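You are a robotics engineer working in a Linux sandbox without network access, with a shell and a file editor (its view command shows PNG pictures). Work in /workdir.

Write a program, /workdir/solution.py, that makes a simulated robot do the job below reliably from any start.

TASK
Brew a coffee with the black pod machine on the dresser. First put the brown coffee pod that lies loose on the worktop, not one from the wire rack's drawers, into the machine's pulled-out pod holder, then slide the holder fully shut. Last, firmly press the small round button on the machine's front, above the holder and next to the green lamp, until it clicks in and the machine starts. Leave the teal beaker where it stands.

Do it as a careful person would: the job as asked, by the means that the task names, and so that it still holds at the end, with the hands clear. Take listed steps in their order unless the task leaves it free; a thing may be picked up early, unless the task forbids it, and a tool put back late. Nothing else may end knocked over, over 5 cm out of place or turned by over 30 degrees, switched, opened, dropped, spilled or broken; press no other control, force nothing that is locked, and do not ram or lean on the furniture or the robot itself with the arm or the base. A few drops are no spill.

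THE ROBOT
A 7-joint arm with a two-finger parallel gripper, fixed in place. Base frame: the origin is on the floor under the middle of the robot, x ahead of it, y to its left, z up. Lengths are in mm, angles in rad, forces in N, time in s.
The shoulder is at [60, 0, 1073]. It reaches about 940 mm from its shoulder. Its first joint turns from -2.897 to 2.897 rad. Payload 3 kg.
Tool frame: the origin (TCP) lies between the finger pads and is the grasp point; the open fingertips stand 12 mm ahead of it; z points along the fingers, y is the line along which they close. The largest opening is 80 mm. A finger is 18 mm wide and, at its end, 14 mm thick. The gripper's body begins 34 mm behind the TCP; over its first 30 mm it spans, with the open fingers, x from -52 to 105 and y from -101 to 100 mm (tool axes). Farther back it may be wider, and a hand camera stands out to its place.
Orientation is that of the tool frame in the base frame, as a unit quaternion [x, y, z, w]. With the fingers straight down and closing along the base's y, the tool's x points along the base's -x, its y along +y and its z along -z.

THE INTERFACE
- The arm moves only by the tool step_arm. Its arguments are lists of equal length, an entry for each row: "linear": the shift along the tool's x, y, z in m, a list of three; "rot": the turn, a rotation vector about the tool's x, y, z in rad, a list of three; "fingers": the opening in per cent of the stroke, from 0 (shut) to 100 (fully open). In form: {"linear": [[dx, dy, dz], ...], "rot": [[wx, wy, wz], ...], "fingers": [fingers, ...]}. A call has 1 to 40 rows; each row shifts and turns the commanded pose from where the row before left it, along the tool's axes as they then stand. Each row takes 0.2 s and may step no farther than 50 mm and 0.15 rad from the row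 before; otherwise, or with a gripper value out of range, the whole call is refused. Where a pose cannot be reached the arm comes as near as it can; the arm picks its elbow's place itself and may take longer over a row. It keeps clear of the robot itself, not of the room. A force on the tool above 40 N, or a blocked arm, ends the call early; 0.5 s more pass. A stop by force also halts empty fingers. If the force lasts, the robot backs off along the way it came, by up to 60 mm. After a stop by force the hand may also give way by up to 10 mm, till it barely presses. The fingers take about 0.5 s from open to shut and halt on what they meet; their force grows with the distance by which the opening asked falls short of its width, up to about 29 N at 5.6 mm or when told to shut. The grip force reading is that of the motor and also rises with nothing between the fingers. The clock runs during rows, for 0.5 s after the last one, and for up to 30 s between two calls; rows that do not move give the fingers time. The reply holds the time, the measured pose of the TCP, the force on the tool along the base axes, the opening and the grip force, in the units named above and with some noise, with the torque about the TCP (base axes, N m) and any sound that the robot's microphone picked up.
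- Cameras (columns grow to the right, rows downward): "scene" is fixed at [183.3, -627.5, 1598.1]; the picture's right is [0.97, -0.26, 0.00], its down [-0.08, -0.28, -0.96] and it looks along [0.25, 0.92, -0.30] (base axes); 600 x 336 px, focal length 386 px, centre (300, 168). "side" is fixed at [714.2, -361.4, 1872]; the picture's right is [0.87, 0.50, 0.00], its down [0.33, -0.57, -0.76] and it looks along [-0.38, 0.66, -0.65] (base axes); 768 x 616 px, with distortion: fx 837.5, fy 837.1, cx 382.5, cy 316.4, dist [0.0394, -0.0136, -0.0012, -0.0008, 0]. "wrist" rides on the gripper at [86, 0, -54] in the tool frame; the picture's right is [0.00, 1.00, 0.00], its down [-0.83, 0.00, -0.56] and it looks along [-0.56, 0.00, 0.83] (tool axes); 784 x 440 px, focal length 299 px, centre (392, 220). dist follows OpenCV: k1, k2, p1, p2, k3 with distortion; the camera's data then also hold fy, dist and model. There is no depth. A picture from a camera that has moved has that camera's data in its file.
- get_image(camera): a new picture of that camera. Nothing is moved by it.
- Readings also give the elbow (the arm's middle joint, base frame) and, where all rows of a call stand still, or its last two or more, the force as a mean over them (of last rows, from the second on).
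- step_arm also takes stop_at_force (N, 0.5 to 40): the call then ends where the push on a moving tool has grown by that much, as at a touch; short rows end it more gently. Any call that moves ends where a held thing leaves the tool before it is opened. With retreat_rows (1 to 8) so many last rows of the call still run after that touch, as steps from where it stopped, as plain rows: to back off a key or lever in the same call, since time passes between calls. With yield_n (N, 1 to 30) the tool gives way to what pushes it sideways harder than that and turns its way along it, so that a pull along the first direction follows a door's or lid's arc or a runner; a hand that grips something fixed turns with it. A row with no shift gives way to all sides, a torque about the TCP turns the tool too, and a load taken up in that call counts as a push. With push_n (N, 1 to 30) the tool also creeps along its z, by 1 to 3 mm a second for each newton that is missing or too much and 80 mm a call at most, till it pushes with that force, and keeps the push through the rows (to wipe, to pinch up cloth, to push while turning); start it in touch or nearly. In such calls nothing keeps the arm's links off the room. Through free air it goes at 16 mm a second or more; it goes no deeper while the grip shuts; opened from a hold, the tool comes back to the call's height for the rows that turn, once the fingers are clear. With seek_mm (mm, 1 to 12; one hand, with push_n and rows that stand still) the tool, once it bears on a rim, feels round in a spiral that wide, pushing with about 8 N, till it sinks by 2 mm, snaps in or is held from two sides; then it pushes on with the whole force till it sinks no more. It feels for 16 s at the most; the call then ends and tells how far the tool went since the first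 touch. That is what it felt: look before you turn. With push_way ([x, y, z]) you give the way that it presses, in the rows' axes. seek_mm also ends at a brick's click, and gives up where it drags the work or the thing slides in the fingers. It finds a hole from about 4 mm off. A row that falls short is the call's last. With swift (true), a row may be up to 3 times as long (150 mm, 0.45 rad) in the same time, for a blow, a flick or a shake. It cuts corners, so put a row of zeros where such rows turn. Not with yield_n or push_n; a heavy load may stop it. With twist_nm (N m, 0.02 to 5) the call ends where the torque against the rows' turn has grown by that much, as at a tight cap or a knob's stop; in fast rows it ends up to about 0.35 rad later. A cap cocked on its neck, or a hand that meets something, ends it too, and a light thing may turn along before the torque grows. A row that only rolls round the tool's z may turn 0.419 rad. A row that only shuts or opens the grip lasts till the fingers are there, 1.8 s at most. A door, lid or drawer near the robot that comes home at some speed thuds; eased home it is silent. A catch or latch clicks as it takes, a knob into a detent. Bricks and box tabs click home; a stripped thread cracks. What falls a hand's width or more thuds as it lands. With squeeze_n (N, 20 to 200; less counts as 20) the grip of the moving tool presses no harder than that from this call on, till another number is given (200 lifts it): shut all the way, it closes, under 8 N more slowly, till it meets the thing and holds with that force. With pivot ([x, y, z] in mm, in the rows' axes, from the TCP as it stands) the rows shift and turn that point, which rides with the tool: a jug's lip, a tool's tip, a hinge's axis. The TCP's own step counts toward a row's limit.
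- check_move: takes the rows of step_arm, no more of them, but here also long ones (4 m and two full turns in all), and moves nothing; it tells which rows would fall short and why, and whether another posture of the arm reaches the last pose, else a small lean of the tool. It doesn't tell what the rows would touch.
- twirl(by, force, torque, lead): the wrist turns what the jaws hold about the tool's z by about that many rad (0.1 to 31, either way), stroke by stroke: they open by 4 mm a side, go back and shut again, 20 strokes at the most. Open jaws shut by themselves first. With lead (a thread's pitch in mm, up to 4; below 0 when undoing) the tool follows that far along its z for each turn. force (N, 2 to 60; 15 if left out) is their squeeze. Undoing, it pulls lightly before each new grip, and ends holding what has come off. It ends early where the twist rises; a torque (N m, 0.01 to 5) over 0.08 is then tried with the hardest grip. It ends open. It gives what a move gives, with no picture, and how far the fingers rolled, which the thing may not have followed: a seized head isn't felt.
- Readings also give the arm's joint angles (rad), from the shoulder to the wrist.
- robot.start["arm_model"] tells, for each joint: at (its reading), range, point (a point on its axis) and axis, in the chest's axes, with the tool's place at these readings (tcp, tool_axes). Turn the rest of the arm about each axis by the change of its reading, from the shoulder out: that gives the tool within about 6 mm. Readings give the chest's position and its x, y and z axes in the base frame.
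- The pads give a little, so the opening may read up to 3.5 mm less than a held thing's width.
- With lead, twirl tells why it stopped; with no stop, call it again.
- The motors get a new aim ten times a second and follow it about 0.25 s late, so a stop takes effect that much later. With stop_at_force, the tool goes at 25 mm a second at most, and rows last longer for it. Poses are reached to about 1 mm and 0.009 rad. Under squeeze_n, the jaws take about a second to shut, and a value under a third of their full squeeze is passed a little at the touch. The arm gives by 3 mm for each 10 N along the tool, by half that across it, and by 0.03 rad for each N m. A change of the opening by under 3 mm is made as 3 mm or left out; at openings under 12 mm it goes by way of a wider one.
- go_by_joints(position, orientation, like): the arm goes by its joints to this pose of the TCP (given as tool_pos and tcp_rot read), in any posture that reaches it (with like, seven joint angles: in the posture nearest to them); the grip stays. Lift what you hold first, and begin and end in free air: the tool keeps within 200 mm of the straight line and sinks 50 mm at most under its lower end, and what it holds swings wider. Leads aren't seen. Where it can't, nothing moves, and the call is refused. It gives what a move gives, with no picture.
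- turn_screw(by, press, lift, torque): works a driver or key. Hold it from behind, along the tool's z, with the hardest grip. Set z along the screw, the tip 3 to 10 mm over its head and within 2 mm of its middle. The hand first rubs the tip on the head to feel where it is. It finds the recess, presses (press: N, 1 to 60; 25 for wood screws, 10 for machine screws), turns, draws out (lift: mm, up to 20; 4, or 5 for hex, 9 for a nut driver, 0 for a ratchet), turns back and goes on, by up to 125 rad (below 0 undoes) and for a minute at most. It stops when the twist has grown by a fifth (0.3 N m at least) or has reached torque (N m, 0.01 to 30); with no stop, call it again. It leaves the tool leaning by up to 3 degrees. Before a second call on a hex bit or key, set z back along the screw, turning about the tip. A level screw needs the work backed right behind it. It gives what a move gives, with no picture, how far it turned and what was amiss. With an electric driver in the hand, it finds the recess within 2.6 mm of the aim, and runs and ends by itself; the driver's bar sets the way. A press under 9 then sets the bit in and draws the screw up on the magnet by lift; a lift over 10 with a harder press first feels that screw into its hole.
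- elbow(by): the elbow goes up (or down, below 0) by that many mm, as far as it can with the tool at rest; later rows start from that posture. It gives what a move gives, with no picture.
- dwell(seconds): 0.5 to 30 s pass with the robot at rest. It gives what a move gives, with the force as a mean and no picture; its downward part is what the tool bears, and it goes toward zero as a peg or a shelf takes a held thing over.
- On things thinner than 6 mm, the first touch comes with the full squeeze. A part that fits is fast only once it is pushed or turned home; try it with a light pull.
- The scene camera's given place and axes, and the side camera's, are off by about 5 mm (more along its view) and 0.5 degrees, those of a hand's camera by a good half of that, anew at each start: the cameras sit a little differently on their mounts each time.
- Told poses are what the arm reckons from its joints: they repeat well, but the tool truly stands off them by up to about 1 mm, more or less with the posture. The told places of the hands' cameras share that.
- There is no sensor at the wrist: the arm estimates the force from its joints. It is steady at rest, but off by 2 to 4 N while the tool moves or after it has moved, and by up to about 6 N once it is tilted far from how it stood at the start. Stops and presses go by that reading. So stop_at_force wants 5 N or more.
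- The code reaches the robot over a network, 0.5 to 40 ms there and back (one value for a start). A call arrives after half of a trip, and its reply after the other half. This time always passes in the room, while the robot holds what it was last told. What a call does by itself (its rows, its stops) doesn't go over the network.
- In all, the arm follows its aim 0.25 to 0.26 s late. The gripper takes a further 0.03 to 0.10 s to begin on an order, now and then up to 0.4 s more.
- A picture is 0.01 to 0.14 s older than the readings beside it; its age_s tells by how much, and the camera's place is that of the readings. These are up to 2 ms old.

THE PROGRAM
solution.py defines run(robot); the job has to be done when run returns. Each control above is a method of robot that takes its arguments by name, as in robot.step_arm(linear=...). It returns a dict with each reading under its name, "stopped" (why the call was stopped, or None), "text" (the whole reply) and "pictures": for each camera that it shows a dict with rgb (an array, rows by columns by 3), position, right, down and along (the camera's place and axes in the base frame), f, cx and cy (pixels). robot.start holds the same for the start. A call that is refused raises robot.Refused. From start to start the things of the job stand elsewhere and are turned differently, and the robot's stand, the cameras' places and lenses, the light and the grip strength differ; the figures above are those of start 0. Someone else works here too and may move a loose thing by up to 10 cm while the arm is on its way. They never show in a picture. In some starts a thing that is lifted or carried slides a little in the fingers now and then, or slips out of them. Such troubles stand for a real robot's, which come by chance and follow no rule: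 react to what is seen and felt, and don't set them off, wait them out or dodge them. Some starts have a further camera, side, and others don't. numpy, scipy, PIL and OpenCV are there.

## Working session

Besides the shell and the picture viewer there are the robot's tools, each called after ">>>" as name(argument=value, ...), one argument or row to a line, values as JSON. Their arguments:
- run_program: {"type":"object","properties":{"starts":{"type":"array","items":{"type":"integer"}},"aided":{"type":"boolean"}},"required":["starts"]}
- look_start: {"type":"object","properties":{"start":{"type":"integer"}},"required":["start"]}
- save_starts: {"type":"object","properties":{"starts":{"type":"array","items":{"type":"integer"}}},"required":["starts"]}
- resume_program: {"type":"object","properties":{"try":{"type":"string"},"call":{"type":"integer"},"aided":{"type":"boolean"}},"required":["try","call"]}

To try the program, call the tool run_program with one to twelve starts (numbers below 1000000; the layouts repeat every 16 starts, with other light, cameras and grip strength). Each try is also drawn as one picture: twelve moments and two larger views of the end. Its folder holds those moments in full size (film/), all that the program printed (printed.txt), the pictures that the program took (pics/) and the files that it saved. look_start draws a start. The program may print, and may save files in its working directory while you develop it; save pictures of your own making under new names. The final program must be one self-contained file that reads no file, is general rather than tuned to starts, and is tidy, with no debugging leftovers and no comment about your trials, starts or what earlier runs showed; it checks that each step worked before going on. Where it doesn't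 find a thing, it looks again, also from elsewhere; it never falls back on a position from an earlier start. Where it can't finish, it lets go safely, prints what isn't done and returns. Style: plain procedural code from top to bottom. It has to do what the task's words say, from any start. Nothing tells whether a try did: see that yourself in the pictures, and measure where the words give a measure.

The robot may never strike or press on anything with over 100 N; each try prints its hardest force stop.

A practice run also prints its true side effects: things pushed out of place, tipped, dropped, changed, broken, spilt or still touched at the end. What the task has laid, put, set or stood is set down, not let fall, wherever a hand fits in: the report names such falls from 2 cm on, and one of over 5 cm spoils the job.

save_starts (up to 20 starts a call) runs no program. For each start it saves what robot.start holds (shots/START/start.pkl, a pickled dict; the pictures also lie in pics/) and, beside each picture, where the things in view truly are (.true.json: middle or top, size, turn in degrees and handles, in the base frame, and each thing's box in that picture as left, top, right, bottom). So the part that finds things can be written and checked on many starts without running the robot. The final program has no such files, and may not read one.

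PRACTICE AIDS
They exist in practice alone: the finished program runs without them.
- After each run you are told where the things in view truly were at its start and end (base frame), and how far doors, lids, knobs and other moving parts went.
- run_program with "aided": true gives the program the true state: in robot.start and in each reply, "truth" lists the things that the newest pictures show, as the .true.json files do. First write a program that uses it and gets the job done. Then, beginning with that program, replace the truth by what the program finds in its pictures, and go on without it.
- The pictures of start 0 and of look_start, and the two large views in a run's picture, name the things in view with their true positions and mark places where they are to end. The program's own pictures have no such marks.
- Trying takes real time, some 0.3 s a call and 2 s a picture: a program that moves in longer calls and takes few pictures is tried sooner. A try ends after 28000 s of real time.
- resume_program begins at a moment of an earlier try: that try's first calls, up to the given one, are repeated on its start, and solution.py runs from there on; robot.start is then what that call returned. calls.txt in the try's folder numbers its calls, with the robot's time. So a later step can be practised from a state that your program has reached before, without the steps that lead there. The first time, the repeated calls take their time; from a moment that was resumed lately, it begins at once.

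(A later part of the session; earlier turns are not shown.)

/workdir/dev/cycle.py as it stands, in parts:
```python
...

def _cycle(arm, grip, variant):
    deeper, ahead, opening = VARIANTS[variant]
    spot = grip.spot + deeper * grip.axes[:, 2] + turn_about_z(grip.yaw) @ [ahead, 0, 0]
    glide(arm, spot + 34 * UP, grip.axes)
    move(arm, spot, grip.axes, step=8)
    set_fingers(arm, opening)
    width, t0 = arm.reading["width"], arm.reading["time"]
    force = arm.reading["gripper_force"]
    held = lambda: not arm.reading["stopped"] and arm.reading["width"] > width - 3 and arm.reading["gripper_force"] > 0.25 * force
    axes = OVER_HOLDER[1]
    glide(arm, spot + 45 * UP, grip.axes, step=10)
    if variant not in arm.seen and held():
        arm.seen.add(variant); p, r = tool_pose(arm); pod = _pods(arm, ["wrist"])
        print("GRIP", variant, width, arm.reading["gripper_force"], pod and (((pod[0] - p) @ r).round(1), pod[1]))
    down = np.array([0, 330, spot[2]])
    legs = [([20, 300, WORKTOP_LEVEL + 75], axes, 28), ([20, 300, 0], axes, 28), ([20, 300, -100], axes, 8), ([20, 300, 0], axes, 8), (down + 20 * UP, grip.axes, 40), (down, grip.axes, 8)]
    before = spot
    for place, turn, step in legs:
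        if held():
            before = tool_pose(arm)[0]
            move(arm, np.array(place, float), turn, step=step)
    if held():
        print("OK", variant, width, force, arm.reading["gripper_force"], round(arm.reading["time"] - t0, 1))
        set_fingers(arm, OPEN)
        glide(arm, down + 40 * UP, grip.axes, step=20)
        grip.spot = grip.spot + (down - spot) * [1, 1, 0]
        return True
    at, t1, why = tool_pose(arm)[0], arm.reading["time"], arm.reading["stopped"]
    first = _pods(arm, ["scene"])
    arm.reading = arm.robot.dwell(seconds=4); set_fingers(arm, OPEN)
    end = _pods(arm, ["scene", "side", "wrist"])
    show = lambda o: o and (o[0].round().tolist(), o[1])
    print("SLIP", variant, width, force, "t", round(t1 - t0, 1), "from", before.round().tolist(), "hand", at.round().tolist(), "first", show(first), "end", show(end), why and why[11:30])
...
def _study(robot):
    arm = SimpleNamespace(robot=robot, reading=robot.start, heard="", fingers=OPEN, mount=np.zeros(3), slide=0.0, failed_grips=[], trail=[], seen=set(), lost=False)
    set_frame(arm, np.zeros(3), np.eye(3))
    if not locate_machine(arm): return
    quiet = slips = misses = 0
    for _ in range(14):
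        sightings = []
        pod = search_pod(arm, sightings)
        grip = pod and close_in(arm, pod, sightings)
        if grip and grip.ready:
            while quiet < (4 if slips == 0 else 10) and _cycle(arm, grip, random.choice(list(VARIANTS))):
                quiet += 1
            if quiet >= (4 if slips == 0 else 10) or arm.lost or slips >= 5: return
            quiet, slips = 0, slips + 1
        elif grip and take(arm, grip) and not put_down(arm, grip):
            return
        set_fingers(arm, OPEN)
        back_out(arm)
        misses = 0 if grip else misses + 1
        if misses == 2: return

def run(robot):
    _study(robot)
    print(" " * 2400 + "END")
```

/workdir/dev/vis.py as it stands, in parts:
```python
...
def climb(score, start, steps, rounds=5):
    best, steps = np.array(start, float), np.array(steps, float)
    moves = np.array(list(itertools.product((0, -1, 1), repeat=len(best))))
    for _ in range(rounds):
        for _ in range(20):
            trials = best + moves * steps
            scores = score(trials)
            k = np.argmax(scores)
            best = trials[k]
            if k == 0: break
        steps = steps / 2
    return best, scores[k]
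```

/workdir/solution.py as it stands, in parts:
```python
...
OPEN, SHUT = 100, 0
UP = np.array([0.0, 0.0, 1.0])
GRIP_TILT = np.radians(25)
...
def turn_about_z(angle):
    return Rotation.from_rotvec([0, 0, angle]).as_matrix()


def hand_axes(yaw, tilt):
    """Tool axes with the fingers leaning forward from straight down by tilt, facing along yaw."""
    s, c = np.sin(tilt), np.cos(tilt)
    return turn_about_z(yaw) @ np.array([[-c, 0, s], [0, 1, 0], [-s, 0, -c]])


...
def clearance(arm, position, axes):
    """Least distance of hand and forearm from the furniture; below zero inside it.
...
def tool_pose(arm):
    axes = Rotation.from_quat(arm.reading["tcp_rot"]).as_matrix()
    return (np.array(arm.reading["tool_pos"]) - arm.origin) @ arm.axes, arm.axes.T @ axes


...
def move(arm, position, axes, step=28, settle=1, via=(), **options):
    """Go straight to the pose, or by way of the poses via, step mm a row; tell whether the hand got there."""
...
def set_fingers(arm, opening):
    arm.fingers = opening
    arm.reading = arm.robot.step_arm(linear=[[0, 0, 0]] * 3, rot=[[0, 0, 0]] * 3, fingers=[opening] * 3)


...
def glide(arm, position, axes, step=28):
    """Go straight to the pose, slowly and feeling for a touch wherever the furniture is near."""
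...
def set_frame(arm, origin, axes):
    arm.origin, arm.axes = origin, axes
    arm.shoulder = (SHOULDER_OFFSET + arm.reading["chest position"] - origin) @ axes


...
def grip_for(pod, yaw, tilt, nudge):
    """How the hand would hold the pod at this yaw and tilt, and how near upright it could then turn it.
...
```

```bash
cd /workdir; cat > dev/jaws.py <<'E'


# ---- DEV HARNESS: force of the jaws on the standing pod for several openings asked
def run(robot):
    arm = SimpleNamespace(robot=robot, reading=robot.start, heard="", fingers=OPEN, mount=np.zeros(3), slide=0.0, failed_grips=[], trail=[])
    set_frame(arm, np.array(FRAME[0], float), turn_about_z(np.radians(FRAME[1] + 180)))
    r = robot.get_image(camera="wrist")
    out = [(np.array(t["centre"]) - arm.origin) @ arm.axes for t in r.get("truth", []) if t["name"] == "coffee pod"]
    centre = [o for o in out if abs(o[1]) > 130][0]
    p, axes = tool_pose(arm)
    grip = grip_for(SimpleNamespace(centre=centre, axis=UP), np.arctan2(-axes[0, 1], axes[1, 1]), GRIP_TILT, None)
    move(arm, grip.spot, grip.axes, step=8)
    set_fingers(arm, SHUT); print("shut", arm.reading["width"], arm.reading["gripper_force"])
    for first in (80, 52):
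        for ask in (46, 45.5, 45, 44.75, 44.5, 44.25, 44, 43.5, 42):
            res = []
            for k in range(4):
                set_fingers(arm, first / 0.8); set_fingers(arm, ask / 0.8)
                res.append((arm.reading["width"], arm.reading["gripper_force"]))
            print(first, ask, *res)
    set_fingers(arm, OPEN)
E
(cat dev/good_v7.py dev/jaws.py; echo 'FRAME=((570,245,1256),-135)') > solution.py
```

```text
(no output)
```

>>> resume_program(
  try="046_start4011",
  call=35,
  aided=true,
)

```text
start 4011: the program ran to its end; ended at 247 s after 148 calls; force stops 0; side effects: none; picture: runs/052_start4011/film.png
truly, at the start (base frame, mm): coffee pod middle [158.0, 506.0, 925.0], turned -166.0 degrees; coffee machine holder top [570.0, 245.0, 1256.0], turned -135.0 degrees; pod holder middle [561.0, 236.0, 1268.0], slid to 85.0 (shut 0.0, open 85.0); coffee button middle [620.0, 253.0, 1344.0], slid to -0.0 (shut 0.0, open 3.0)
truly, at the end (base frame, mm): coffee pod middle [227.0, 455.0, 925.0], turned -161.0 degrees; coffee machine holder top [570.0, 245.0, 1256.0], turned -135.0 degrees; pod holder middle [561.0, 236.0, 1268.0], slid to 85.0 (shut 0.0, open 85.0); coffee button middle [620.0, 253.0, 1344.0], slid to -0.0 (shut 0.0, open 3.0); battery drawer middle [304.0, 622.0, 764.0], slid to 0.0 (shut 0.0, open 394.0); coffee pod middle [559.0, 332.0, 939.0], turned -135.0 degrees; tea light drawer middle [531.0, 641.0, 984.0], slid to 0.0 (shut 0.0, open 205.0); clothes peg drawer middle [351.0, 821.0, 984.0], slid to 0.0 (shut 0.0, open 205.0); saucer middle [541.0, 665.0, 1105.0], turned -41.0 degrees; saucer middle [541.0, 665.0, 1111.0], turned -40.0 degrees; saucer middle [541.0, 665.0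, 1118.0], turned -39.0 degrees; coffee pod middle [608.0, 283.0, 939.0], turned -135.0 degrees; saucer middle [541.0, 665.0, 1124.0], turned -37.0 degrees; coffee pod middle [608.0, 283.0, 1022.0], turned -135.0 degrees
truly, parts that move: pod holder slides from 0 (shut) to 85 (open) mm: 85 at the start, 85 to 85 on the way, 85 at the end; coffee button slides from 0 (shut) to 3 (open) mm: -0 at the start, -0 to -0 on the way, -0 at the end; battery drawer slides from 0 (shut) to 394 (open) mm: 0 at the start, 0 to 0 on the way, 0 at the end; tea light drawer slides from 0 (shut) to 205 (open) mm: 0 at the start, 0 to 0 on the way, 0 at the end; clothes peg drawer slides from 0 (shut) to 205 (open) mm: 0 at the start, 0 to 0 on the way, 0 at the end
shut 44.5 23.6
80 46 (46.1, 0.1) (46.1, 0.2) (46.1, 0.1) (46.1, 0.1)
80 45.5 (46.1, 0.0) (46.1, 0.0) (46.1, 0.0) (46.1, 0.2)
80 45 (45.4, 1.2) (45.4, 0.6) (45.4, 0.7) (45.4, 1.2)
80 44.75 (44.5, 22.4) (44.5, 22.8) (44.5, 22.4) (44.5, 23.1)
80 44.5 (44.5, 23.9) (44.5, 23.3) (44.5, 23.7) (44.5, 23.4)
80 44.25 (44.5, 23.5) (44.5, 23.7) (44.5, 23.5) (44.5, 23.4)
80 44 (44.5, 18.0) (44.5, 18.2) (44.5, 17.5) (44.5, 17.8)
80 43.5 (44.5, 17.9) (44.5, 18.1) (44.5, 18.0) (44.5, 17.9)
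80 42 (44.5, 18.5) (44.5, 18.8) (44.5, 18.9) (44.5, 18.4)
52 46 (45.4, 0.1) (45.4, 0.1) (45.4, 0.1) (45.4, 0.0)
52 45.5 (45.4, 0.1) (45.4, 0.0) (45.4, 0.0) (45.4, 0.0)
52 45 (45.4, 1.7) (45.4, 0.3) (45.4, 0.7) (44.8, 7.9)
52 44.75 (44.5, 23.1) (44.5, 22.5) (44.5, 22.6) (44.5, 23.5)
52 44.5 (44.5, 23.2) (44.5, 23.7) (44.5, 22.8) (44.5, 23.2)
52 44.25 (44.5, 23.6) (44.5, 23.6) (44.5, 23.4) (44.5, 24.0)
52 44 (44.5, 18.5) (44.5, 17.8) (44.5, 18.6) (44.5, 18.4)
52 43.5 (44.5, 18.8) (44.5, 18.6) (44.5, 19.0) (44.5, 18.1)
52 42 (44.5, 18.6) (44.5, 18.6) (44.5, 19.2) (44.5, 18.2)
```

```bash
cd /workdir; python3 - <<'E'
s=open('dev/cycle.py').read()
a=s.index('def _cycle'); b=s.index('    if held():\n        print("OK"')
s=s[:a]+'''def _cycle(arm, grip, variant):
    tilt, deeper, ahead = VARIANTS[variant]
    gaxes = hand_axes(grip.yaw, np.radians(tilt))
    if clearance(arm, grip.spot, gaxes) < 8:
        variant = "A"; tilt, deeper, ahead = VARIANTS[variant]; gaxes = grip.axes
    spot = grip.spot + deeper * gaxes[:, 2] + turn_about_z(grip.yaw) @ [ahead, 0, 0]
    glide(arm, spot + 38 * UP, gaxes)
    move(arm, spot, gaxes, step=8)
    set_fingers(arm, SHUT)
    width, t0, force = arm.reading["width"], arm.reading["time"], arm.reading["gripper_force"]
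    held = lambda: not arm.reading["stopped"] and arm.reading["width"] > 20
    axes = hand_axes(0, np.radians(tilt))
    down = np.array([0, 330, spot[2]])
    legs = [([20, 300, -10], axes, 48, [(spot + 30 * UP, gaxes)]), ([20, 300, -50], axes, 8, [([20, 300, 30], axes), ([20, 300, -50], axes), ([20, 300, 0], axes)]), (down + 20 * UP, gaxes, 45, []), (down, gaxes, 8, [])]
    before = spot
    for place, turn, step, via in legs:
        if held():
            before = tool_pose(arm)[0]
            move(arm, np.array(place, float), turn, step=step, via=via)
'''+s[b:]
s=s.replace('glide(arm, down + 40 * UP, grip.axes, step=20)','glide(arm, down + 40 * UP, gaxes, step=20)')
s=s.replace('slips >= 5','slips >= 7').replace('range(14)','range(20)').replace('(4 if slips == 0 else 10)','(6 if slips == 0 else 10)')
s=s.replace('print(" " * 2400 + "END")','print(" " * 2600 + "END")')
open('dev/cycle.py','w').write(s)
E
(cat dev/good_v7.py dev/cycle.py; echo 'VARIANTS={"A":(25,0,0),"B":(25,6,0),"C":(0,0,0),"D":(25,3,-6)}') > solution.py
```

```text
(no output)
```

>>> run_program(
  starts=[4007,4011,3021,3023,4005,4006,3024,3027,311,412,109,503],
  aided=true,
)

```text
start 4007: the program ran to its end; ended at 606 s after 426 calls; force stops 0; side effects: coffee pod h7 on the floor; picture: runs/053_start4007/film.png
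truly, at the start (base frame, mm): coffee pod middle [658.0, 83.0, 925.0], turned 46.0 degrees; coffee machine holder top [626.0, -280.0, 1256.0], turned 180.0 degrees; pod holder middle [614.0, -280.0, 1268.0], slid to 85.0 (shut 0.0, open 85.0); coffee button middle [667.0, -310.0, 1344.0], slid to -0.0 (shut 0.0, open 3.0)
truly, at the end (base frame, mm): coffee pod middle [-1245.0, 259.0, 19.0], turned 68.0 degrees; coffee machine holder top [626.0, -280.0, 1256.0], turned 180.0 degrees; pod holder middle [614.0, -280.0, 1268.0], slid to 85.0 (shut 0.0, open 85.0); coffee button middle [667.0, -310.0, 1344.0], slid to -0.0 (shut 0.0, open 3.0); tea light drawer middle [878.0, 28.0, 984.0], slid to 0.0 (shut 0.0, open 205.0); coffee pod middle [750.0, -210.0, 1022.0], turned -180.0 degrees; coffee pod middle [750.0, -210.0, 939.0], turned -180.0 degrees; saucer middle [903.0, 38.0, 1105.0], turned -86.0 degrees; saucer middle [903.0, 38.0, 1111.0], turned -85.0 degrees; saucer middle [903.0, 38.0, 1118.0], turned -84.0 degrees; saucer middle [903.0, 38.0, 1124.0], turned -82.0 degrees; coffee pod middle [680.0, -280.0, 1022.0], turned -180.0 degrees; coffee pod middle [680.0, -280.0, 939.0], turned -180.0 degrees; clothes peg drawer middle [878.0, 283.0, 984.0], slid to 0.0 (shut 0.0, open 205.0); coffee pod middle [750.0, -280.0, 1022.0], turned -180.0 degrees; coffee pod middle [750.0, -280.0, 939.0], turned -180.0 degrees
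truly, parts that move: pod holder slides from 0 (shut) to 85 (open) mm: 85 at the start, 85 to 85 on the way, 85 at the end; coffee button slides from 0 (shut) to 3 (open) mm: -0 at the start, -0 to -0 on the way, -0 at the end; upper pod drawer slides from 0 (shut) to 200 (open) mm: 0 at the start, 0 to 0 on the way, 0 at the end; tea light drawer slides from 0 (shut) to 205 (open) mm: 0 at the start, 0 to 0 on the way, 0 at the end; battery drawer slides from 0 (shut) to 394 (open) mm: 0 at the start, 0 to 0 on the way, 0 at the end; clothes peg drawer slides from 0 (shut) to 205 (open) mm: 0 at the start, 0 to 0 on the way, 0 at the end; lower pod drawer slides from 0 (shut) to 200 (open) mm: 0 at the start, 0 to 0 on the way, 0 at the end
                                                                                                                                                                                                                                                                                                                                                                                                                                                                                                                                                                                                                                                                                                                                                                                                                                                                                                                                                                                                                                                                                                                                                                                                                                                                                                                                                                                                                                                                                                                                                                                                                                                                                                              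                                                                                                                                                                                                                                                                                                                                                                                                                                                                                                                                                                                                                                                                                                                                                                                                                                                                                  END

start 4011: the program ran to its end; ended at 109 s after 76 calls; force stops 0; side effects: coffee pod h7 on the floor; picture: runs/053_start4011/film.png
truly, at the start (base frame, mm): coffee pod middle [158.0, 506.0, 925.0], turned -166.0 degrees; coffee machine holder top [570.0, 245.0, 1256.0], turned -135.0 degrees; pod holder middle [561.0, 236.0, 1268.0], slid to 85.0 (shut 0.0, open 85.0); coffee button middle [620.0, 253.0, 1344.0], slid to -0.0 (shut 0.0, open 3.0)
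truly, at the end (base frame, mm): coffee pod middle [-202.0, -1350.0, 15.0], turned -35.0 degrees; coffee machine holder top [570.0, 245.0, 1256.0], turned -135.0 degrees; pod holder middle [561.0, 236.0, 1268.0], slid to 85.0 (shut 0.0, open 85.0); coffee button middle [620.0, 253.0, 1344.0], slid to -0.0 (shut 0.0, open 3.0); saucer middle [541.0, 665.0, 1124.0], turned -37.0 degrees; saucer middle [541.0, 665.0, 1118.0], turned -39.0 degrees; saucer middle [541.0, 665.0, 1111.0], turned -40.0 degrees; saucer middle [541.0, 665.0, 1105.0], turned -41.0 degrees; bowl middle [512.0, 697.0, 1394.0], turned -43.0 degrees; espresso beaker middle [629.0, 304.0, 1154.0], turned -135.0 degrees; coffee pod middle [608.0, 382.0, 1022.0], turned -135.0 degrees; pod coffee machine middle [707.0, 382.0, 1235.0], turned -45.0 degrees; tea light drawer middle [531.0, 641.0, 984.0], slid to 0.0 (shut 0.0, open 205.0); coffee pod middle [608.0, 283.0, 1022.0], turned -135.0 degrees; coffee pod middle [559.0, 332.0, 939.0], turned -135.0 degrees; bowl middle [383.0, 826.0, 1394.0], turned -46.0 degrees
truly, parts that move: pod holder slides from 0 (shut) to 85 (open) mm: 85 at the start, 85 to 85 on the way, 85 at the end; coffee button slides from 0 (shut) to 3 (open) mm: -0 at the start, -0 to -0 on the way, -0 at the end; upper pod drawer slides from 0 (shut) to 200 (open) mm: 0 at the start, 0 to 0 on the way, 0 at the end; battery drawer slides from 0 (shut) to 394 (open) mm: 0 at the start, 0 to 0 on the way, 0 at the end; clothes peg drawer slides from 0 (shut) to 205 (open) mm: 0 at the start, 0 to 0 on the way, 0 at the end; tea light drawer slides from 0 (shut) to 205 (open) mm: 0 at the start, 0 to 0 on the way, 0 at the end; lower pod drawer slides from 0 (shut) to 200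 (open) mm: 0 at the start, 0 to 0 on the way, 0 at the end
                                                                                                                                                                                                                                                                                                                                                                                                                                                                                                                                                                                                                                                                                                                                                                                                                                                                                                                                                                                                                                                                                                                                                                                                                                                                                                                                                                                                                                                                                                                                                                                                                                                                                                                                                                                                                                                                                                                                                                                                                                                                                                                                                                                                                                                                                                                                                                                                                                    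                                                                                                                                                            END

start 3021: the program ran to its end; ended at 270 s after 261 calls; force stops 0; side effects: none; picture: runs/053_start3021/film.png
truly, at the start (base frame, mm): coffee pod middle [765.0, 288.0, 925.0], turned -28.0 degrees; coffee machine holder top [528.0, -75.0, 1256.0], turned 135.0 degrees; pod holder middle [519.0, -66.0, 1268.0], slid to 85.0 (shut 0.0, open 85.0); coffee button middle [536.0, -126.0, 1344.0], slid to -0.0 (shut 0.0, open 3.0); pod coffee machine middle [665.0, -212.0, 1235.0], turned -135.0 degrees; espresso beaker middle [587.0, -134.0, 1154.0], turned 135.0 degrees
truly, at the end (base frame, mm): coffee pod middle [671.0, -16.0, 932.0], turned 88.0 degrees; coffee machine holder top [528.0, -75.0, 1256.0], turned 135.0 degrees; pod holder middle [519.0, -66.0, 1268.0], slid to 85.0 (shut 0.0, open 85.0); coffee button middle [536.0, -126.0, 1344.0], slid to -0.0 (shut 0.0, open 3.0); coffee pod middle [615.0, -64.0, 939.0], turned 135.0 degrees; coffee pod middle [566.0, -113.0, 1022.0], turned 135.0 degrees; coffee pod middle [665.0, -113.0, 1022.0], turned 135.0 degrees; coffee pod middle [566.0, -113.0, 939.0], turned 135.0 degrees; coffee pod middle [665.0, -113.0, 939.0], turned 135.0 degrees; coffee pod middle [615.0, -163.0, 1022.0], turned 135.0 degrees; espresso beaker middle [587.0, -134.0, 1154.0], turned 135.0 degrees; coffee pod middle [516.0, -163.0, 1022.0], turned 135.0 degrees; coffee pod middle [615.0, -163.0, 939.0], turned 135.0 degrees; coffee pod middle [516.0, -163.0, 939.0], turned 135.0 degrees; coffee pod middle [566.0, -212.0, 1022.0],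 turned 135.0 degrees; upper pod drawer middle [659.0, -207.0, 1011.0], slid to 0.0 (shut 0.0, open 200.0)
truly, parts that move: pod holder slides from 0 (shut) to 85 (open) mm: 85 at the start, 85 to 85 on the way, 85 at the end; coffee button slides from 0 (shut) to 3 (open) mm: -0 at the start, -0 to -0 on the way, -0 at the end; upper pod drawer slides from 0 (shut) to 200 (open) mm: 0 at the start, 0 to 0 on the way, 0 at the end; battery drawer slides from 0 (shut) to 394 (open) mm: 0 at the start, 0 to 0 on the way, 0 at the end; tea light drawer slides from 0 (shut) to 205 (open) mm: 0 at the start, 0 to 0 on the way, 0 at the end; clothes peg drawer slides from 0 (shut) to 205 (open) mm: 0 at the start, 0 to 0 on the way, 0 at the end; right china cupboard door turns from 0 (shut) to 100 (open) degrees: 0 at the start, 0 to 0 on the way, 0 at the end; lower pod drawer slides from 0 (shut) to 200 (open) mm: 0 at the start, 0 to 0 on the way, 0 at the end
                                                                                                                                                                                                                                                                                                                                                                                                                                                                                                                                                                                                                                                                                                                                                                                                                                                                                                                                                                                                                                                                                                                                                                                                                                                                                                                                                                                                                                                                             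                                                                                                                                                                                                                                                                                                                                                                                                                                                                                                                                                                                                                                                                                                                                                                                                                                                                                                                                                                                                                                                                                                                   END

start 3023: the program ran to its end; ended at 129 s after 77 calls; force stops 0; side effects: none; picture: runs/053_start3023/film.png
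truly, at the start (base frame, mm): coffee pod middle [721.0, 254.0, 925.0], turned -39.0 degrees; coffee machine holder top [726.0, -30.0, 1256.0], turned 180.0 degrees; pod holder middle [714.0, -30.0, 1268.0], slid to 85.0 (shut 0.0, open 85.0); coffee button middle [767.0, -60.0, 1344.0], slid to -0.0 (shut 0.0, open 3.0)
truly, at the end (base frame, mm): coffee pod middle [738.0, 301.0, 925.0], turned -47.0 degrees; coffee machine holder top [726.0, -30.0, 1256.0], turned 180.0 degrees; pod holder middle [714.0, -30.0, 1268.0], slid to 85.0 (shut 0.0, open 85.0); coffee button middle [767.0, -60.0, 1344.0], slid to -0.0 (shut 0.0, open 3.0); tea light drawer middle [978.0, 277.0, 984.0], slid to 0.0 (shut 0.0, open 205.0); battery drawer middle [805.0, 425.0, 764.0], slid to 0.0 (shut 0.0, open 394.0); coffee pod middle [780.0, 40.0, 939.0], turned 180.0 degrees; coffee pod middle [850.0, 40.0, 939.0], turned 180.0 degrees; coffee pod middle [850.0, 40.0, 1022.0], turned 180.0 degrees; saucer middle [1003.0, 287.0, 1105.0], turned -86.0 degrees; saucer middle [1003.0, 288.0, 1111.0], turned -85.0 degrees; saucer middle [1003.0, 287.0, 1118.0], turned -84.0 degrees; saucer middle [1003.0, 288.0, 1124.0], turned -82.0 degrees; coffee pod middle [780.0, -30.0, 939.0], turned 180.0 degrees; clothes peg drawer middle [979.0, 532.0, 984.0], slid to 0.0 (shut 0.0, open 205.0); upper pod drawer middle [912.0, -30.0, 1011.0], slid to 0.0 (shut 0.0, open 200.0)
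truly, parts that move: pod holder slides from 0 (shut) to 85 (open) mm: 85 at the start, 85 to 85 on the way, 85 at the end; coffee button slides from 0 (shut) to 3 (open) mm: -0 at the start, -0 to -0 on the way, -0 at the end; upper pod drawer slides from 0 (shut) to 200 (open) mm: 0 at the start, 0 to 0 on the way, 0 at the end; tea light drawer slides from 0 (shut) to 205 (open) mm: 0 at the start, 0 to 0 on the way, 0 at the end; battery drawer slides from 0 (shut) to 394 (open) mm: 0 at the start, 0 to 0 on the way, 0 at the end; lower pod drawer slides from 0 (shut) to 200 (open) mm: 0 at the start, 0 to 0 on the way, 0 at the end; clothes peg drawer slides from 0 (shut) to 205 (open) mm: 0 at the start, 0 to 0 on the way, 0 at the end
                                                                                                                                                                                                                                                                                                                                                                                                                                                                                                                                                                                                                                                                                                                                                                                                                                                                                                                                                                                                                                                                                                                                                                                                                                                                                                                                                                                                                                                                                                                                                                                                                                                                                                              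                                                                                                                                                                                                                                                                                                                                                                                                                                                                                                                                                                                                                                                                                                                                                                                                                                                                                  END

start 4005: the program ran to its end; ended at 128 s after 77 calls; force stops 0; side effects: none; picture: runs/053_start4005/film.png
truly, at the start (base frame, mm): coffee pod middle [831.0, 216.0, 925.0], turned -130.0 degrees; coffee machine holder top [528.0, -146.0, 1256.0], turned 135.0 degrees; pod holder middle [519.0, -137.0, 1268.0], slid to 85.0 (shut 0.0, open 85.0); coffee button middle [536.0, -196.0, 1344.0], slid to -0.0 (shut 0.0, open 3.0)
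truly, at the end (base frame, mm): coffee pod middle [767.0, 85.0, 925.0], turned -139.0 degrees; coffee machine holder top [528.0, -146.0, 1256.0], turned 135.0 degrees; pod holder middle [519.0, -137.0, 1268.0], slid to 85.0 (shut 0.0, open 85.0); coffee button middle [536.0, -196.0, 1344.0], slid to -0.0 (shut 0.0, open 3.0); tea light drawer middle [923.0, -107.0, 984.0], slid to 0.0 (shut 0.0, open 205.0); battery drawer middle [905.0, 120.0, 764.0], slid to 0.0 (shut 0.0, open 394.0); saucer middle [948.0, -117.0, 1111.0], turned -130.0 degrees; saucer middle [948.0, -117.0, 1118.0], turned -129.0 degrees; saucer middle [948.0, -117.0, 1124.0], turned -127.0 degrees; coffee pod middle [566.0, -184.0, 1022.0], turned 135.0 degrees; clothes peg drawer middle [1104.0, 74.0, 984.0], slid to 0.0 (shut 0.0, open 205.0); upper pod drawer middle [659.0, -277.0, 1011.0], slid to 0.0 (shut 0.0, open 200.0); espresso beaker middle [587.0, -205.0, 1154.0], turned 135.0 degrees; lower pod drawer middle [659.0, -277.0, 928.0], slid to 0.0 (shut 0.0, open 200.0); cake plate middle [1118.0, 18.0, 1105.0], turned -132.0 degrees; cake plate middle [1118.0, 18.0, 1111.0], turned -130.0 degrees
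truly, parts that move: pod holder slides from 0 (shut) to 85 (open) mm: 85 at the start, 85 to 85 on the way, 85 at the end; coffee button slides from 0 (shut) to 3 (open) mm: -0 at the start, -0 to -0 on the way, -0 at the end; upper pod drawer slides from 0 (shut) to 200 (open) mm: 0 at the start, 0 to 0 on the way, 0 at the end; battery drawer slides from 0 (shut) to 394 (open) mm: 0 at the start, 0 to 0 on the way, 0 at the end; clothes peg drawer slides from 0 (shut) to 205 (open) mm: 0 at the start, 0 to 0 on the way, 0 at the end; tea light drawer slides from 0 (shut) to 205 (open) mm: 0 at the start, 0 to 0 on the way, 0 at the end; lower pod drawer slides from 0 (shut) to 200 (open) mm: 0 at the start, 0 to 0 on the way, 0 at the end
                                                                                                                                                                                                                                                                                                                                                                                                                                                                                                                                                                                                                                                                                                                                                                                                                                                                                                                                                                                                                                                                                                                                                                                                                                                                                                                                                                                                                                                                                                                                                                                                                                                                                                              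                                                                                                                                                                                                                                                                                                                                                                                                                                                                                                                                                                                                                                                                                                                                                                                                                                                                                  END

start 4006: the program ran to its end; ended at 264 s after 229 calls; force stops 0; side effects: coffee pod h7 on the floor; picture: runs/053_start4006/film.png
truly, at the start (base frame, mm): coffee pod middle [640.0, 179.0, 925.0], turned 30.0 degrees; coffee machine holder top [457.0, -75.0, 1256.0], turned 135.0 degrees; pod holder middle [448.0, -66.0, 1268.0], slid to 85.0 (shut 0.0, open 85.0); coffee button middle [465.0, -125.0, 1344.0], slid to -0.0 (shut 0.0, open 3.0); pod coffee machine middle [594.0, -212.0, 1235.0], turned -135.0 degrees; espresso beaker middle [516.0, -134.0, 1154.0], turned 135.0 degrees; mug middle [562.0, -319.0, 1536.0], turned -138.0 degrees
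truly, at the end (base frame, mm): coffee pod middle [-1124.0, -101.0, 19.0], turned -11.0 degrees; coffee machine holder top [466.0, -84.0, 1256.0], turned 135.0 degrees; pod holder middle [457.0, -76.0, 1268.0], slid to 71.6 (shut 0.0, open 85.0); coffee button middle [465.0, -125.0, 1344.0], slid to -0.0 (shut 0.0, open 3.0); saucer middle [878.0, -46.0, 1124.0], turned -127.0 degrees; saucer middle [877.0, -46.0, 1118.0], turned -129.0 degrees; saucer middle [878.0, -46.0, 1111.0], turned -130.0 degrees; saucer middle [877.0, -46.0, 1105.0], turned -131.0 degrees; bowl middle [909.0, -17.0, 1394.0], turned -133.0 degrees; espresso beaker middle [516.0, -134.0, 1154.0], turned 135.0 degrees; coffee pod middle [594.0, -113.0, 1022.0], turned 135.0 degrees; pod coffee machine middle [594.0, -212.0, 1235.0], turned -135.0 degrees; tea light drawer middle [853.0, -36.0, 984.0], slid to 0.0 (shut 0.0, open 205.0); coffee pod middle [495.0, -113.0, 1022.0], turned 135.0 degrees; coffee pod middle [544.0, -64.0, 939.0], turned 135.0 degrees; cake plate middle [1047.0, 88.0, 1122.0], turned -128.0 degrees
truly, parts that move: pod holder slides from 0 (shut) to 85 (open) mm: 85 at the start, 71.6 to 85 on the way, 71.6 at the end; coffee button slides from 0 (shut) to 3 (open) mm: -0 at the start, -0 to -0 on the way, -0 at the end; upper pod drawer slides from 0 (shut) to 200 (open) mm: 0 at the start, 0 to 0 on the way, 0 at the end; tea light drawer slides from 0 (shut) to 205 (open) mm: 0 at the start, 0 to 0 on the way, 0 at the end; battery drawer slides from 0 (shut) to 394 (open) mm: 0 at the start, 0 to 0 on the way, 0 at the end; lower pod drawer slides from 0 (shut) to 200 (open) mm: 0 at the start, 0 to 0 on the way, 0 at the end; clothes peg drawer slides from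 0 (shut) to 205 (open) mm: 0 at the start, 0 to 0 on the way, 0 at the end
                                                                                                                                                                                                                                                                                                                                                                                                                                                                                                                                                                                                                                                                                                                                                                                                                                                                                                                                                                                                                                                                                                                                                                                                                                                                                                                                                                                                                                                                                                                                                                                                                                                                                                                                                                                                                                                                                                                                                                                                                                                                                                                                                                                                                                                                                                                                                                                                                    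                                                                                                                                                                            END

start 3024: the program ran to its end; ended at 411 s after 267 calls; force stops 0; side effects: none; picture: runs/053_start3024/film.png
truly, at the start (base frame, mm): coffee pod middle [401.0, 282.0, 925.0], turned 118.0 degrees; coffee machine holder top [570.0, 103.0, 1256.0], turned -135.0 degrees; pod holder middle [561.0, 95.0, 1268.0], slid to 85.0 (shut 0.0, open 85.0); coffee button middle [620.0, 111.0, 1344.0], slid to -0.0 (shut 0.0, open 3.0); right china cupboard door middle [378.0, 528.0, 1627.0], turned to 0.0 degrees (shut 0.0, open 100.0); mug middle [718.0, 308.0, 1536.0], turned -39.0 degrees
truly, at the end (base frame, mm): coffee pod middle [342.0, 341.0, 925.0], turned -34.0 degrees; coffee machine holder top [570.0, 103.0, 1256.0], turned -135.0 degrees; pod holder middle [561.0, 95.0, 1268.0], slid to 85.0 (shut 0.0, open 85.0); coffee button middle [620.0, 111.0, 1344.0], slid to -0.0 (shut 0.0, open 3.0); tea light drawer middle [531.0, 499.0, 984.0], slid to 0.0 (shut 0.0, open 205.0); battery drawer middle [304.0, 481.0, 764.0], slid to 0.0 (shut 0.0, open 394.0); coffee pod middle [559.0, 191.0, 939.0], turned -135.0 degrees; coffee pod middle [608.0, 241.0, 939.0], turned -135.0 degrees; coffee pod middle [608.0, 241.0, 1022.0], turned -135.0 degrees; saucer middle [541.0, 524.0, 1124.0], turned -37.0 degrees; coffee pod middle [608.0, 142.0, 939.0], turned -135.0 degrees; coffee pod middle [608.0, 142.0, 1022.0], turned -135.0 degrees; clothes peg drawer middle [350.0, 679.0, 984.0], slid to 0.0 (shut 0.0, open 205.0); coffee pod middle [658.0, 191.0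, 939.0], turned -135.0 degrees; coffee pod middle [658.0, 191.0, 1022.0], turned -135.0 degrees; upper pod drawer middle [702.0, 235.0, 1011.0], slid to 0.0 (shut 0.0, open 200.0)
truly, parts that move: pod holder slides from 0 (shut) to 85 (open) mm: 85 at the start, 85 to 85 on the way, 85 at the end; coffee button slides from 0 (shut) to 3 (open) mm: -0 at the start, -0 to -0 on the way, -0 at the end; right china cupboard door turns from 0 (shut) to 100 (open) degrees: 0 at the start, 0 to 0 on the way, 0 at the end; upper pod drawer slides from 0 (shut) to 200 (open) mm: 0 at the start, 0 to 0 on the way, 0 at the end; tea light drawer slides from 0 (shut) to 205 (open) mm: 0 at the start, 0 to 0 on the way, 0 at the end; lower pod drawer slides from 0 (shut) to 200 (open) mm: 0 at the start, 0 to 0 on the way, 0 at the end; battery drawer slides from 0 (shut) to 394 (open) mm: 0 at the start, 0 to 0 on the way, 0 at the end; clothes peg drawer slides from 0 (shut) to 205 (open) mm: 0 at the start, 0 to 0 on the way, 0 at the end
                                                                                                                                                                                                                                                                                                                                                                                                                                                                                                                                                                                                                                                                                                                                                                                                                                                                                                                                                                                                                                                                                                                                                                                                                                                                                                                                                                                                   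                                                                                                                                                                                                                                                                                                                                                                                                                                                                                                                                                                                                                                                                                                                                                                                                                                                                                                                                                                                                                                                                                                                                                                                             END

start 3027: the program ran to its end; ended at 139 s after 97 calls; force stops 0; side effects: coffee pod h7 on the floor; picture: runs/053_start3027/film.png
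truly, at the start (base frame, mm): coffee pod middle [652.0, 304.0, 925.0], turned -119.0 degrees; coffee machine holder top [726.0, 20.0, 1256.0], turned 180.0 degrees; pod holder middle [714.0, 20.0, 1268.0], slid to 85.0 (shut 0.0, open 85.0); coffee button middle [767.0, -10.0, 1344.0], slid to -0.0 (shut 0.0, open 3.0)
truly, at the end (base frame, mm): coffee pod middle [607.0, 230.0, 19.0], turned -104.0 degrees; coffee machine holder top [726.0, 20.0, 1256.0], turned 180.0 degrees; pod holder middle [714.0, 20.0, 1268.0], slid to 85.0 (shut 0.0, open 85.0); coffee button middle [767.0, -10.0, 1344.0], slid to -0.0 (shut 0.0, open 3.0); saucer middle [1003.0, 338.0, 1124.0], turned -82.0 degrees; saucer middle [1003.0, 337.0, 1118.0], turned -84.0 degrees; saucer middle [1003.0, 338.0, 1111.0], turned -85.0 degrees; coffee pod middle [850.0, 90.0, 1022.0], turned 180.0 degrees; espresso beaker middle [810.0, 20.0, 1154.0], turned 180.0 degrees; tea light drawer middle [978.0, 327.0, 984.0], slid to 0.0 (shut 0.0, open 205.0); bowl middle [1005.0, 380.0, 1394.0], turned -88.0 degrees; pod coffee machine middle [920.0, 20.0, 1235.0], turned -90.0 degrees; coffee pod middle [780.0, 90.0, 939.0], turned 180.0 degrees; coffee pod middle [780.0, 20.0, 1022.0], turned 180.0 degrees; coffee pod middle [850.0, 90.0, 939.0], turned 180.0 degrees; wire pod rack middle [920.0, 20.0, 1000.0], turned -90.0 degrees
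truly, parts that move: pod holder slides from 0 (shut) to 85 (open) mm: 85 at the start, 85 to 85 on the way, 85 at the end; coffee button slides from 0 (shut) to 3 (open) mm: -0 at the start, -0 to -0 on the way, -0 at the end; upper pod drawer slides from 0 (shut) to 200 (open) mm: 0 at the start, 0 to 0 on the way, 0 at the end; tea light drawer slides from 0 (shut) to 205 (open) mm: 0 at the start, 0 to 0 on the way, 0 at the end; battery drawer slides from 0 (shut) to 394 (open) mm: 0 at the start, 0 to 0 on the way, 0 at the end; lower pod drawer slides from 0 (shut) to 200 (open) mm: 0 at the start, 0 to 0 on the way, 0 at the end; clothes peg drawer slides from 0 (shut) to 205 (open) mm: 0 at the start, 0 to 0 on the way, 0 at the end
                                                                                                                                                                                                                                                                                                                                                                                                                                                                                                                                                                                                                                                                                                                                                                                                                                                                                                                                                                                                                                                                                                                                                                                                                                                                                                                                                                                                                                                                                                                                                                                                                                                                                                              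                                                                                                                                                                                                                                                                                                                                                                                                                                                                                                                                                                                                                                                                                                                                                                                                                                                                                  END

start 311: the program ran to its end; ended at 209 s after 144 calls; force stops 0; side effects: coffee pod h7 was dropped, not set down; picture: runs/053_start311/film.png
truly, at the start (base frame, mm): coffee pod middle [658.0, 83.0, 925.0], turned 46.0 degrees; coffee machine holder top [626.0, -280.0, 1256.0], turned 180.0 degrees; pod holder middle [614.0, -280.0, 1268.0], slid to 85.0 (shut 0.0, open 85.0); coffee button middle [667.0, -310.0, 1344.0], slid to -0.0 (shut 0.0, open 3.0)
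truly, at the end (base frame, mm): coffee pod middle [218.0, 70.0, 65.0], turned -38.0 degrees; coffee machine holder top [626.0, -280.0, 1256.0], turned 180.0 degrees; pod holder middle [614.0, -280.0, 1268.0], slid to 85.0 (shut 0.0, open 85.0); coffee button middle [667.0, -310.0, 1344.0], slid to -0.0 (shut 0.0, open 3.0); tea light drawer middle [878.0, 28.0, 984.0], slid to 0.0 (shut 0.0, open 205.0); coffee pod middle [680.0, -210.0, 939.0], turned -180.0 degrees; coffee pod middle [750.0, -210.0, 1022.0], turned -180.0 degrees; saucer middle [903.0, 38.0, 1124.0], turned -82.0 degrees; coffee pod middle [750.0, -210.0, 939.0], turned -180.0 degrees; battery drawer middle [705.0, 175.0, 764.0], slid to 0.0 (shut 0.0, open 394.0); coffee pod middle [680.0, -280.0, 1022.0], turned -180.0 degrees; coffee pod middle [680.0, -280.0, 939.0], turned -180.0 degrees; coffee pod middle [750.0, -280.0, 1022.0], turned -180.0 degrees; clothes peg drawer middle [878.0, 283.0, 984.0], slid to 0.0 (shut 0.0, open 205.0); espresso beaker middle [710.0, -280.0, 1154.0], turned 180.0 degrees; coffee pod middle [750.0, -280.0, 939.0], turned -180.0 degrees
truly, parts that move: pod holder slides from 0 (shut) to 85 (open) mm: 85 at the start, 85 to 85 on the way, 85 at the end; coffee button slides from 0 (shut) to 3 (open) mm: -0 at the start, -0 to -0 on the way, -0 at the end; tea light drawer slides from 0 (shut) to 205 (open) mm: 0 at the start, 0 to 0 on the way, 0 at the end; battery drawer slides from 0 (shut) to 394 (open) mm: 0 at the start, 0 to 0 on the way, 0 at the end; clothes peg drawer slides from 0 (shut) to 205 (open) mm: 0 at the start, 0 to 0 on the way, 0 at the end; lower pod drawer slides from 0 (shut) to 200 (open) mm: 0 at the start, 0 to 0 on the way, 0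 at the end; upper pod drawer slides from 0 (shut) to 200 (open) mm: 0 at the start, 0 to 0 on the way, 0 at the end
                                                                                                                                                                                                                                                                                                                                                                                                                                                                                                                                                                                                                                                                                                                                                                                                                                                                                                                                                                                                                                                                                                                                                                                                                                                                                                                                                                                                                                                                                                                                                                                                                                                                                                                                                                                                                                                                                                                                                                                                                                                                                                                                                                                                                                                                                                                                                                           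                                                                                                                                                                                                                     END

start 412: the program ran to its end; ended at 1079 s after 1235 calls; force stops 0; side effects: none; picture: runs/053_start412/film.png
truly, at the start (base frame, mm): coffee pod middle [109.0, 791.0, 925.0], turned -18.0 degrees; coffee machine holder top [499.0, 528.0, 1256.0], turned -135.0 degrees; pod holder middle [490.0, 519.0, 1268.0], slid to 85.0 (shut 0.0, open 85.0); coffee button middle [550.0, 536.0, 1344.0], slid to -0.0 (shut 0.0, open 3.0)
truly, at the end (base frame, mm): coffee pod middle [293.0, 728.0, 925.0], turned 112.0 degrees; coffee machine holder top [499.0, 528.0, 1256.0], turned -135.0 degrees; pod holder middle [490.0, 519.0, 1268.0], slid to 85.0 (shut 0.0, open 85.0); coffee button middle [550.0, 536.0, 1344.0], slid to -0.0 (shut 0.0, open 3.0); coffee pod middle [488.0, 615.0, 939.0], turned -135.0 degrees; coffee pod middle [537.0, 665.0, 1022.0], turned -135.0 degrees; coffee pod middle [537.0, 665.0, 939.0], turned -135.0 degrees; coffee pod middle [537.0, 566.0, 1022.0], turned -135.0 degrees; tea light drawer middle [460.0, 923.0, 984.0], slid to 0.0 (shut 0.0, open 205.0); coffee pod middle [537.0, 566.0, 939.0], turned -135.0 degrees; battery drawer middle [233.0, 905.0, 764.0], slid to 0.0 (shut 0.0, open 394.0); coffee pod middle [587.0, 615.0, 1022.0], turned -135.0 degrees; espresso beaker middle [559.0, 587.0, 1154.0], turned -135.0 degrees; saucer middle [470.0, 948.0, 1105.0], turned -41.0 degrees; saucer middle [470.0, 948.0, 1111.0], turned -40.0 degrees; saucer middle [470.0, 948.0, 1118.0],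 turned -39.0 degrees
truly, parts that move: pod holder slides from 0 (shut) to 85 (open) mm: 85 at the start, 85 to 85 on the way, 85 at the end; coffee button slides from 0 (shut) to 3 (open) mm: -0 at the start, -0 to -0 on the way, -0 at the end; upper pod drawer slides from 0 (shut) to 200 (open) mm: 0 at the start, 0 to 0 on the way, 0 at the end; battery drawer slides from 0 (shut) to 394 (open) mm: 0 at the start, 0 to 0 on the way, 0 at the end; clothes peg drawer slides from 0 (shut) to 205 (open) mm: 0 at the start, 0 to 0 on the way, 0 at the end; tea light drawer slides from 0 (shut) to 205 (open) mm: 0 at the start, 0 to 0 on the way, 0 at the end; lower pod drawer slides from 0 (shut) to 200 (open) mm: 0 at the start, 0 to 0 on the way, 0 at the end
                                                                                                                                                                                                                                                                                                                                                                                                                                                                                                                                                                                                                                                                                                                                                                                                                                                                                                                                                                                                                                                                                                                                                                                                                                                                                                                                                                                                                                                                                                                                                                                                                                                                                        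                                                                                                                                                                                                                                                                                                                                                                                                                                                                                                                                                                                                                                                                                                                                                                                                                                                                                                        END

start 109: the program ran to its end; ended at 89 s after 60 calls; force stops 0; side effects: coffee pod h7 on the floor; picture: runs/053_start109/film.png
truly, at the start (base frame, mm): coffee pod middle [765.0, 288.0, 925.0], turned -28.0 degrees; coffee machine holder top [528.0, -75.0, 1256.0], turned 135.0 degrees; pod holder middle [519.0, -66.0, 1268.0], slid to 85.0 (shut 0.0, open 85.0); coffee button middle [536.0, -126.0, 1344.0], slid to -0.0 (shut 0.0, open 3.0); mug middle [537.0, -418.0, 1536.0], turned -131.0 degrees; mug middle [633.0, -319.0, 1536.0], turned -138.0 degrees; mug middle [535.0, -420.0, 1766.0], turned -131.0 degrees; pod coffee machine middle [665.0, -212.0, 1235.0], turned -135.0 degrees
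truly, at the end (base frame, mm): coffee pod middle [-650.0, 1457.0, 19.0], turned -49.0 degrees; coffee machine holder top [528.0, -75.0, 1256.0], turned 135.0 degrees; pod holder middle [519.0, -66.0, 1268.0], slid to 85.0 (shut 0.0, open 85.0); coffee button middle [536.0, -126.0, 1344.0], slid to -0.0 (shut 0.0, open 3.0); bowl middle [980.0, -17.0, 1394.0], turned -133.0 degrees; saucer middle [948.0, -46.0, 1124.0], turned -127.0 degrees; saucer middle [948.0, -46.0, 1118.0], turned -129.0 degrees; saucer middle [948.0, -46.0, 1111.0], turned -130.0 degrees; saucer middle [948.0, -46.0, 1105.0], turned -131.0 degrees; espresso beaker middle [587.0, -134.0, 1154.0], turned 135.0 degrees; pod coffee machine middle [665.0, -212.0, 1235.0], turned -135.0 degrees; coffee pod middle [665.0, -113.0, 1022.0], turned 135.0 degrees; tea light drawer middle [923.0, -36.0, 984.0], slid to 0.0 (shut 0.0, open 205.0); bowl middle [1109.0, 112.0, 1394.0], turned -136.0 degrees; coffee pod middle [566.0, -113.0, 1022.0], turned 135.0 degrees; cake plate middle [1118.0, 88.0, 1122.0], turned -128.0 degrees
truly, parts that move: pod holder slides from 0 (shut) to 85 (open) mm: 85 at the start, 85 to 85 on the way, 85 at the end; coffee button slides from 0 (shut) to 3 (open) mm: -0 at the start, -0 to -0 on the way, -0 at the end; upper pod drawer slides from 0 (shut) to 200 (open) mm: 0 at the start, 0 to 0 on the way, 0 at the end; battery drawer slides from 0 (shut) to 394 (open) mm: 0 at the start, 0 to 0 on the way, 0 at the end; tea light drawer slides from 0 (shut) to 205 (open) mm: 0 at the start, 0 to 0 on the way, 0 at the end; clothes peg drawer slides from 0 (shut) to 205 (open) mm: 0 at the start, 0 to 0 on the way, 0 at the end
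                                                                                                                                                                                                                                                                                                                                                                                                                                                                                                                                                                                                                                                                                                                                                                                                                                                                                                                                                                                                                                                                                                                                                                                                                                                                                                                                                                                                                                                                                                                                                                                                                                                                                                                                                                                                                                                                                                                                                                                                                                                                                                                                                                                                                                                                                                                                                                                                                                                                                                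                                                                                                END

start 503: the program ran to its end; ended at 63 s after 44 calls; force stops 0; side effects: coffee pod h7 on the floor; picture: runs/053_start503/film.png
truly, at the start (base frame, mm): coffee pod middle [658.0, 83.0, 925.0], turned 46.0 degrees; coffee machine holder top [626.0, -280.0, 1256.0], turned 180.0 degrees; pod holder middle [614.0, -280.0, 1268.0], slid to 85.0 (shut 0.0, open 85.0); coffee button middle [667.0, -310.0, 1344.0], slid to -0.0 (shut 0.0, open 3.0)
truly, at the end (base frame, mm): coffee pod middle [452.0, -570.0, 15.0], turned -136.0 degrees; pod holder middle [614.0, -280.0, 1268.0], slid to 85.0 (shut 0.0, open 85.0); coffee button middle [667.0, -310.0, 1344.0], slid to -0.0 (shut 0.0, open 3.0); tea light drawer middle [878.0, 28.0, 984.0], slid to 0.0 (shut 0.0, open 205.0); saucer middle [903.0, 38.0, 1105.0], turned -86.0 degrees; saucer middle [903.0, 38.0, 1111.0], turned -85.0 degrees; saucer middle [903.0, 38.0, 1118.0], turned -84.0 degrees; saucer middle [903.0, 38.0, 1124.0], turned -82.0 degrees; coffee pod middle [750.0, -210.0, 1022.0], turned -180.0 degrees; coffee pod middle [680.0, -210.0, 939.0], turned -180.0 degrees; coffee pod middle [750.0, -210.0, 939.0], turned -180.0 degrees; coffee pod middle [680.0, -280.0, 1022.0], turned -180.0 degrees; espresso beaker middle [710.0, -280.0, 1154.0], turned 180.0 degrees; coffee pod middle [750.0, -280.0, 1022.0], turned -180.0 degrees; coffee pod middle [680.0, -280.0, 939.0], turned -180.0 degrees; battery drawer middle [705.0, 175.0, 764.0], slid to 0.0 (shut 0.0, open 394.0)
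truly, parts that move: pod holder slides from 0 (shut) to 85 (open) mm: 85 at the start, 85 to 85 on the way, 85 at the end; coffee button slides from 0 (shut) to 3 (open) mm: -0 at the start, -0 to -0 on the way, -0 at the end; upper pod drawer slides from 0 (shut) to 200 (open) mm: 0 at the start, 0 to 0 on the way, 0 at the end; tea light drawer slides from 0 (shut) to 205 (open) mm: 0 at the start, 0 to 0 on the way, 0 at the end; battery drawer slides from 0 (shut) to 394 (open) mm: 0 at the start, 0 to 0 on the way, 0 at the end; clothes peg drawer slides from 0 (shut) to 205 (open) mm: 0 at the start, 0 to 0 on the way, 0 at the end; lower pod drawer slides from 0 (shut) to 200 (open) mm: 0 at the start, 0 to 0 on the way, 0 at the end
                                                                                                                                                                                                                                                                                                                                                                                                                                                                                                                                                                                                                                                                                                                                                                                                                                                                                                                                                                                                                                                                                                                                                                                                                                                                                                                                                                                                                                                                                                                                                                                                                                                                                                              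                                                                                                                                                                                                                                                                                                                                                                                                                                                                                                                                                                                                                                                                                                                                                                                                                                                                                  END
```

```bash
cd /workdir; cp dev/good_v7.py solution.py; cat > dev/stat.py <<'E'
import re,sys,glob,ast,numpy as np,collections
rows=collections.defaultdict(list); ok=collections.Counter()
for p in sys.argv[1:]:
  for f in glob.glob(f'runs/{p}_*/printed.txt'):
    for l in open(f):
        if l.startswith('OK'): ok[l.split()[1]]+=1
        if l.startswith('Trace'): print('CRASH',f)
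        m=re.match(r'SLIP (\S+) .* hand (\[.*?\]) first (None|\(.*?\)) end (None|\(.*?\)) (.*)',l)
        if m: rows[m[1]].append([ast.literal_eval(m[i]) for i in (2,3,4)]+[m[5],f[5:-12]])
for v in sorted(rows):
    print(v,'ok',ok[v],'slips',len(rows[v]))
    for h,f,e,why,d in sorted(rows[v],key=lambda r:r[0][2]):
        lost=e is None or e[0][2]<-400
        print('  z %4d'%h[2], 'LOST' if lost else '    ', f and [int(x) for x in f[0]], e and [int(x) for x in e[0][:2]], e and e[1], '' if 'held' in why else why, d[9:])
E
python3 dev/stat.py 053
```

```text
A ok 17 slips 5
  z -292      [-91, 294, -331] [-91, 294] 180  412
  z -291      [49, 326, -326] [50, 328] 75  412
  z -177      [9, 329, -330] [9, 329] 0  3027
  z    8      [23, 299, -322] [109, 293] 180  412
  z   18 LOST [-261, 302, -344] [-1913, 261] 75  109
B ok 12 slips 10
  z -299      [30, 341, -329] [30, 341] 0  4011
  z -272 LOST [-191, 426, -393] [-1873, 531] 75  4007
  z -259      [121, 351, -330] [120, 350] 180  412
  z -179      [-10, 312, -326] [-10, 312] 75  4007
  z  -76      [11, 320, -330] [11, 320] 0  3027
  z  -51      [53, 301, -315] [-3, 295] 180  4007
  z  -51 LOST [-186, 280, -345] [-114, 210] 75  3027
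  z  -26      [60, 143, -323] [60, 143] 160  3021
  z  -18 LOST [-196, 188, -307] [-1098, -1141] 75  4006
  z  -12 LOST [-161, 48, -331] [-1671, -588] 180  4011
C ok 12 slips 3
  z -293      [1, 332, -331] [1, 332] 0  3024
  z  -19      [-7, 269, -310] [-41, 230] 180  4006
  z   27      [23, 266, -318] [29, 211] 180  3024
D ok 17 slips 7
  z -305      [-24, 366, -326] [49, 396] 75  4007
  z -296      [21, 362, -327] [9, 378] 75  412
  z -227 LOST [-397, 346, -1103] [-411, 348] 76  311
  z -166 LOST [-244, 405, -703] [-175, -289] 180  503
  z  -62      [59, 305, -327] [58, 304] 0  412
  z  -50      [-33, 305, -325] [-51, 307] 180  3021
  z  -41      [-68, 259, -330] [-68, 259] 180  311
```

```bash
cd /workdir; diff solution.py dev/good_v7.py && echo "solution.py is the v7 final form"; ls runs | tail -3; python3 dev/stat.py 053 | grep -v "^  "
```

```text
solution.py is the v7 final form
053_start4011
053_start412
053_start503
A ok 17 slips 5
B ok 12 slips 10
C ok 12 slips 3
D ok 17 slips 7
```

```bash
cd /workdir; (cat dev/good_v7.py dev/cycle.py; echo 'VARIANTS={"C":(0,0,0),"A":(25,0,0)}') | sed 's/random.choice(list(VARIANTS))/"C"/' > solution.py; tail -3 solution.py
```

```text
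    _study(robot)
    print(" " * 2600 + "END")
VARIANTS={"C":(0,0,0),"A":(25,0,0)}
```

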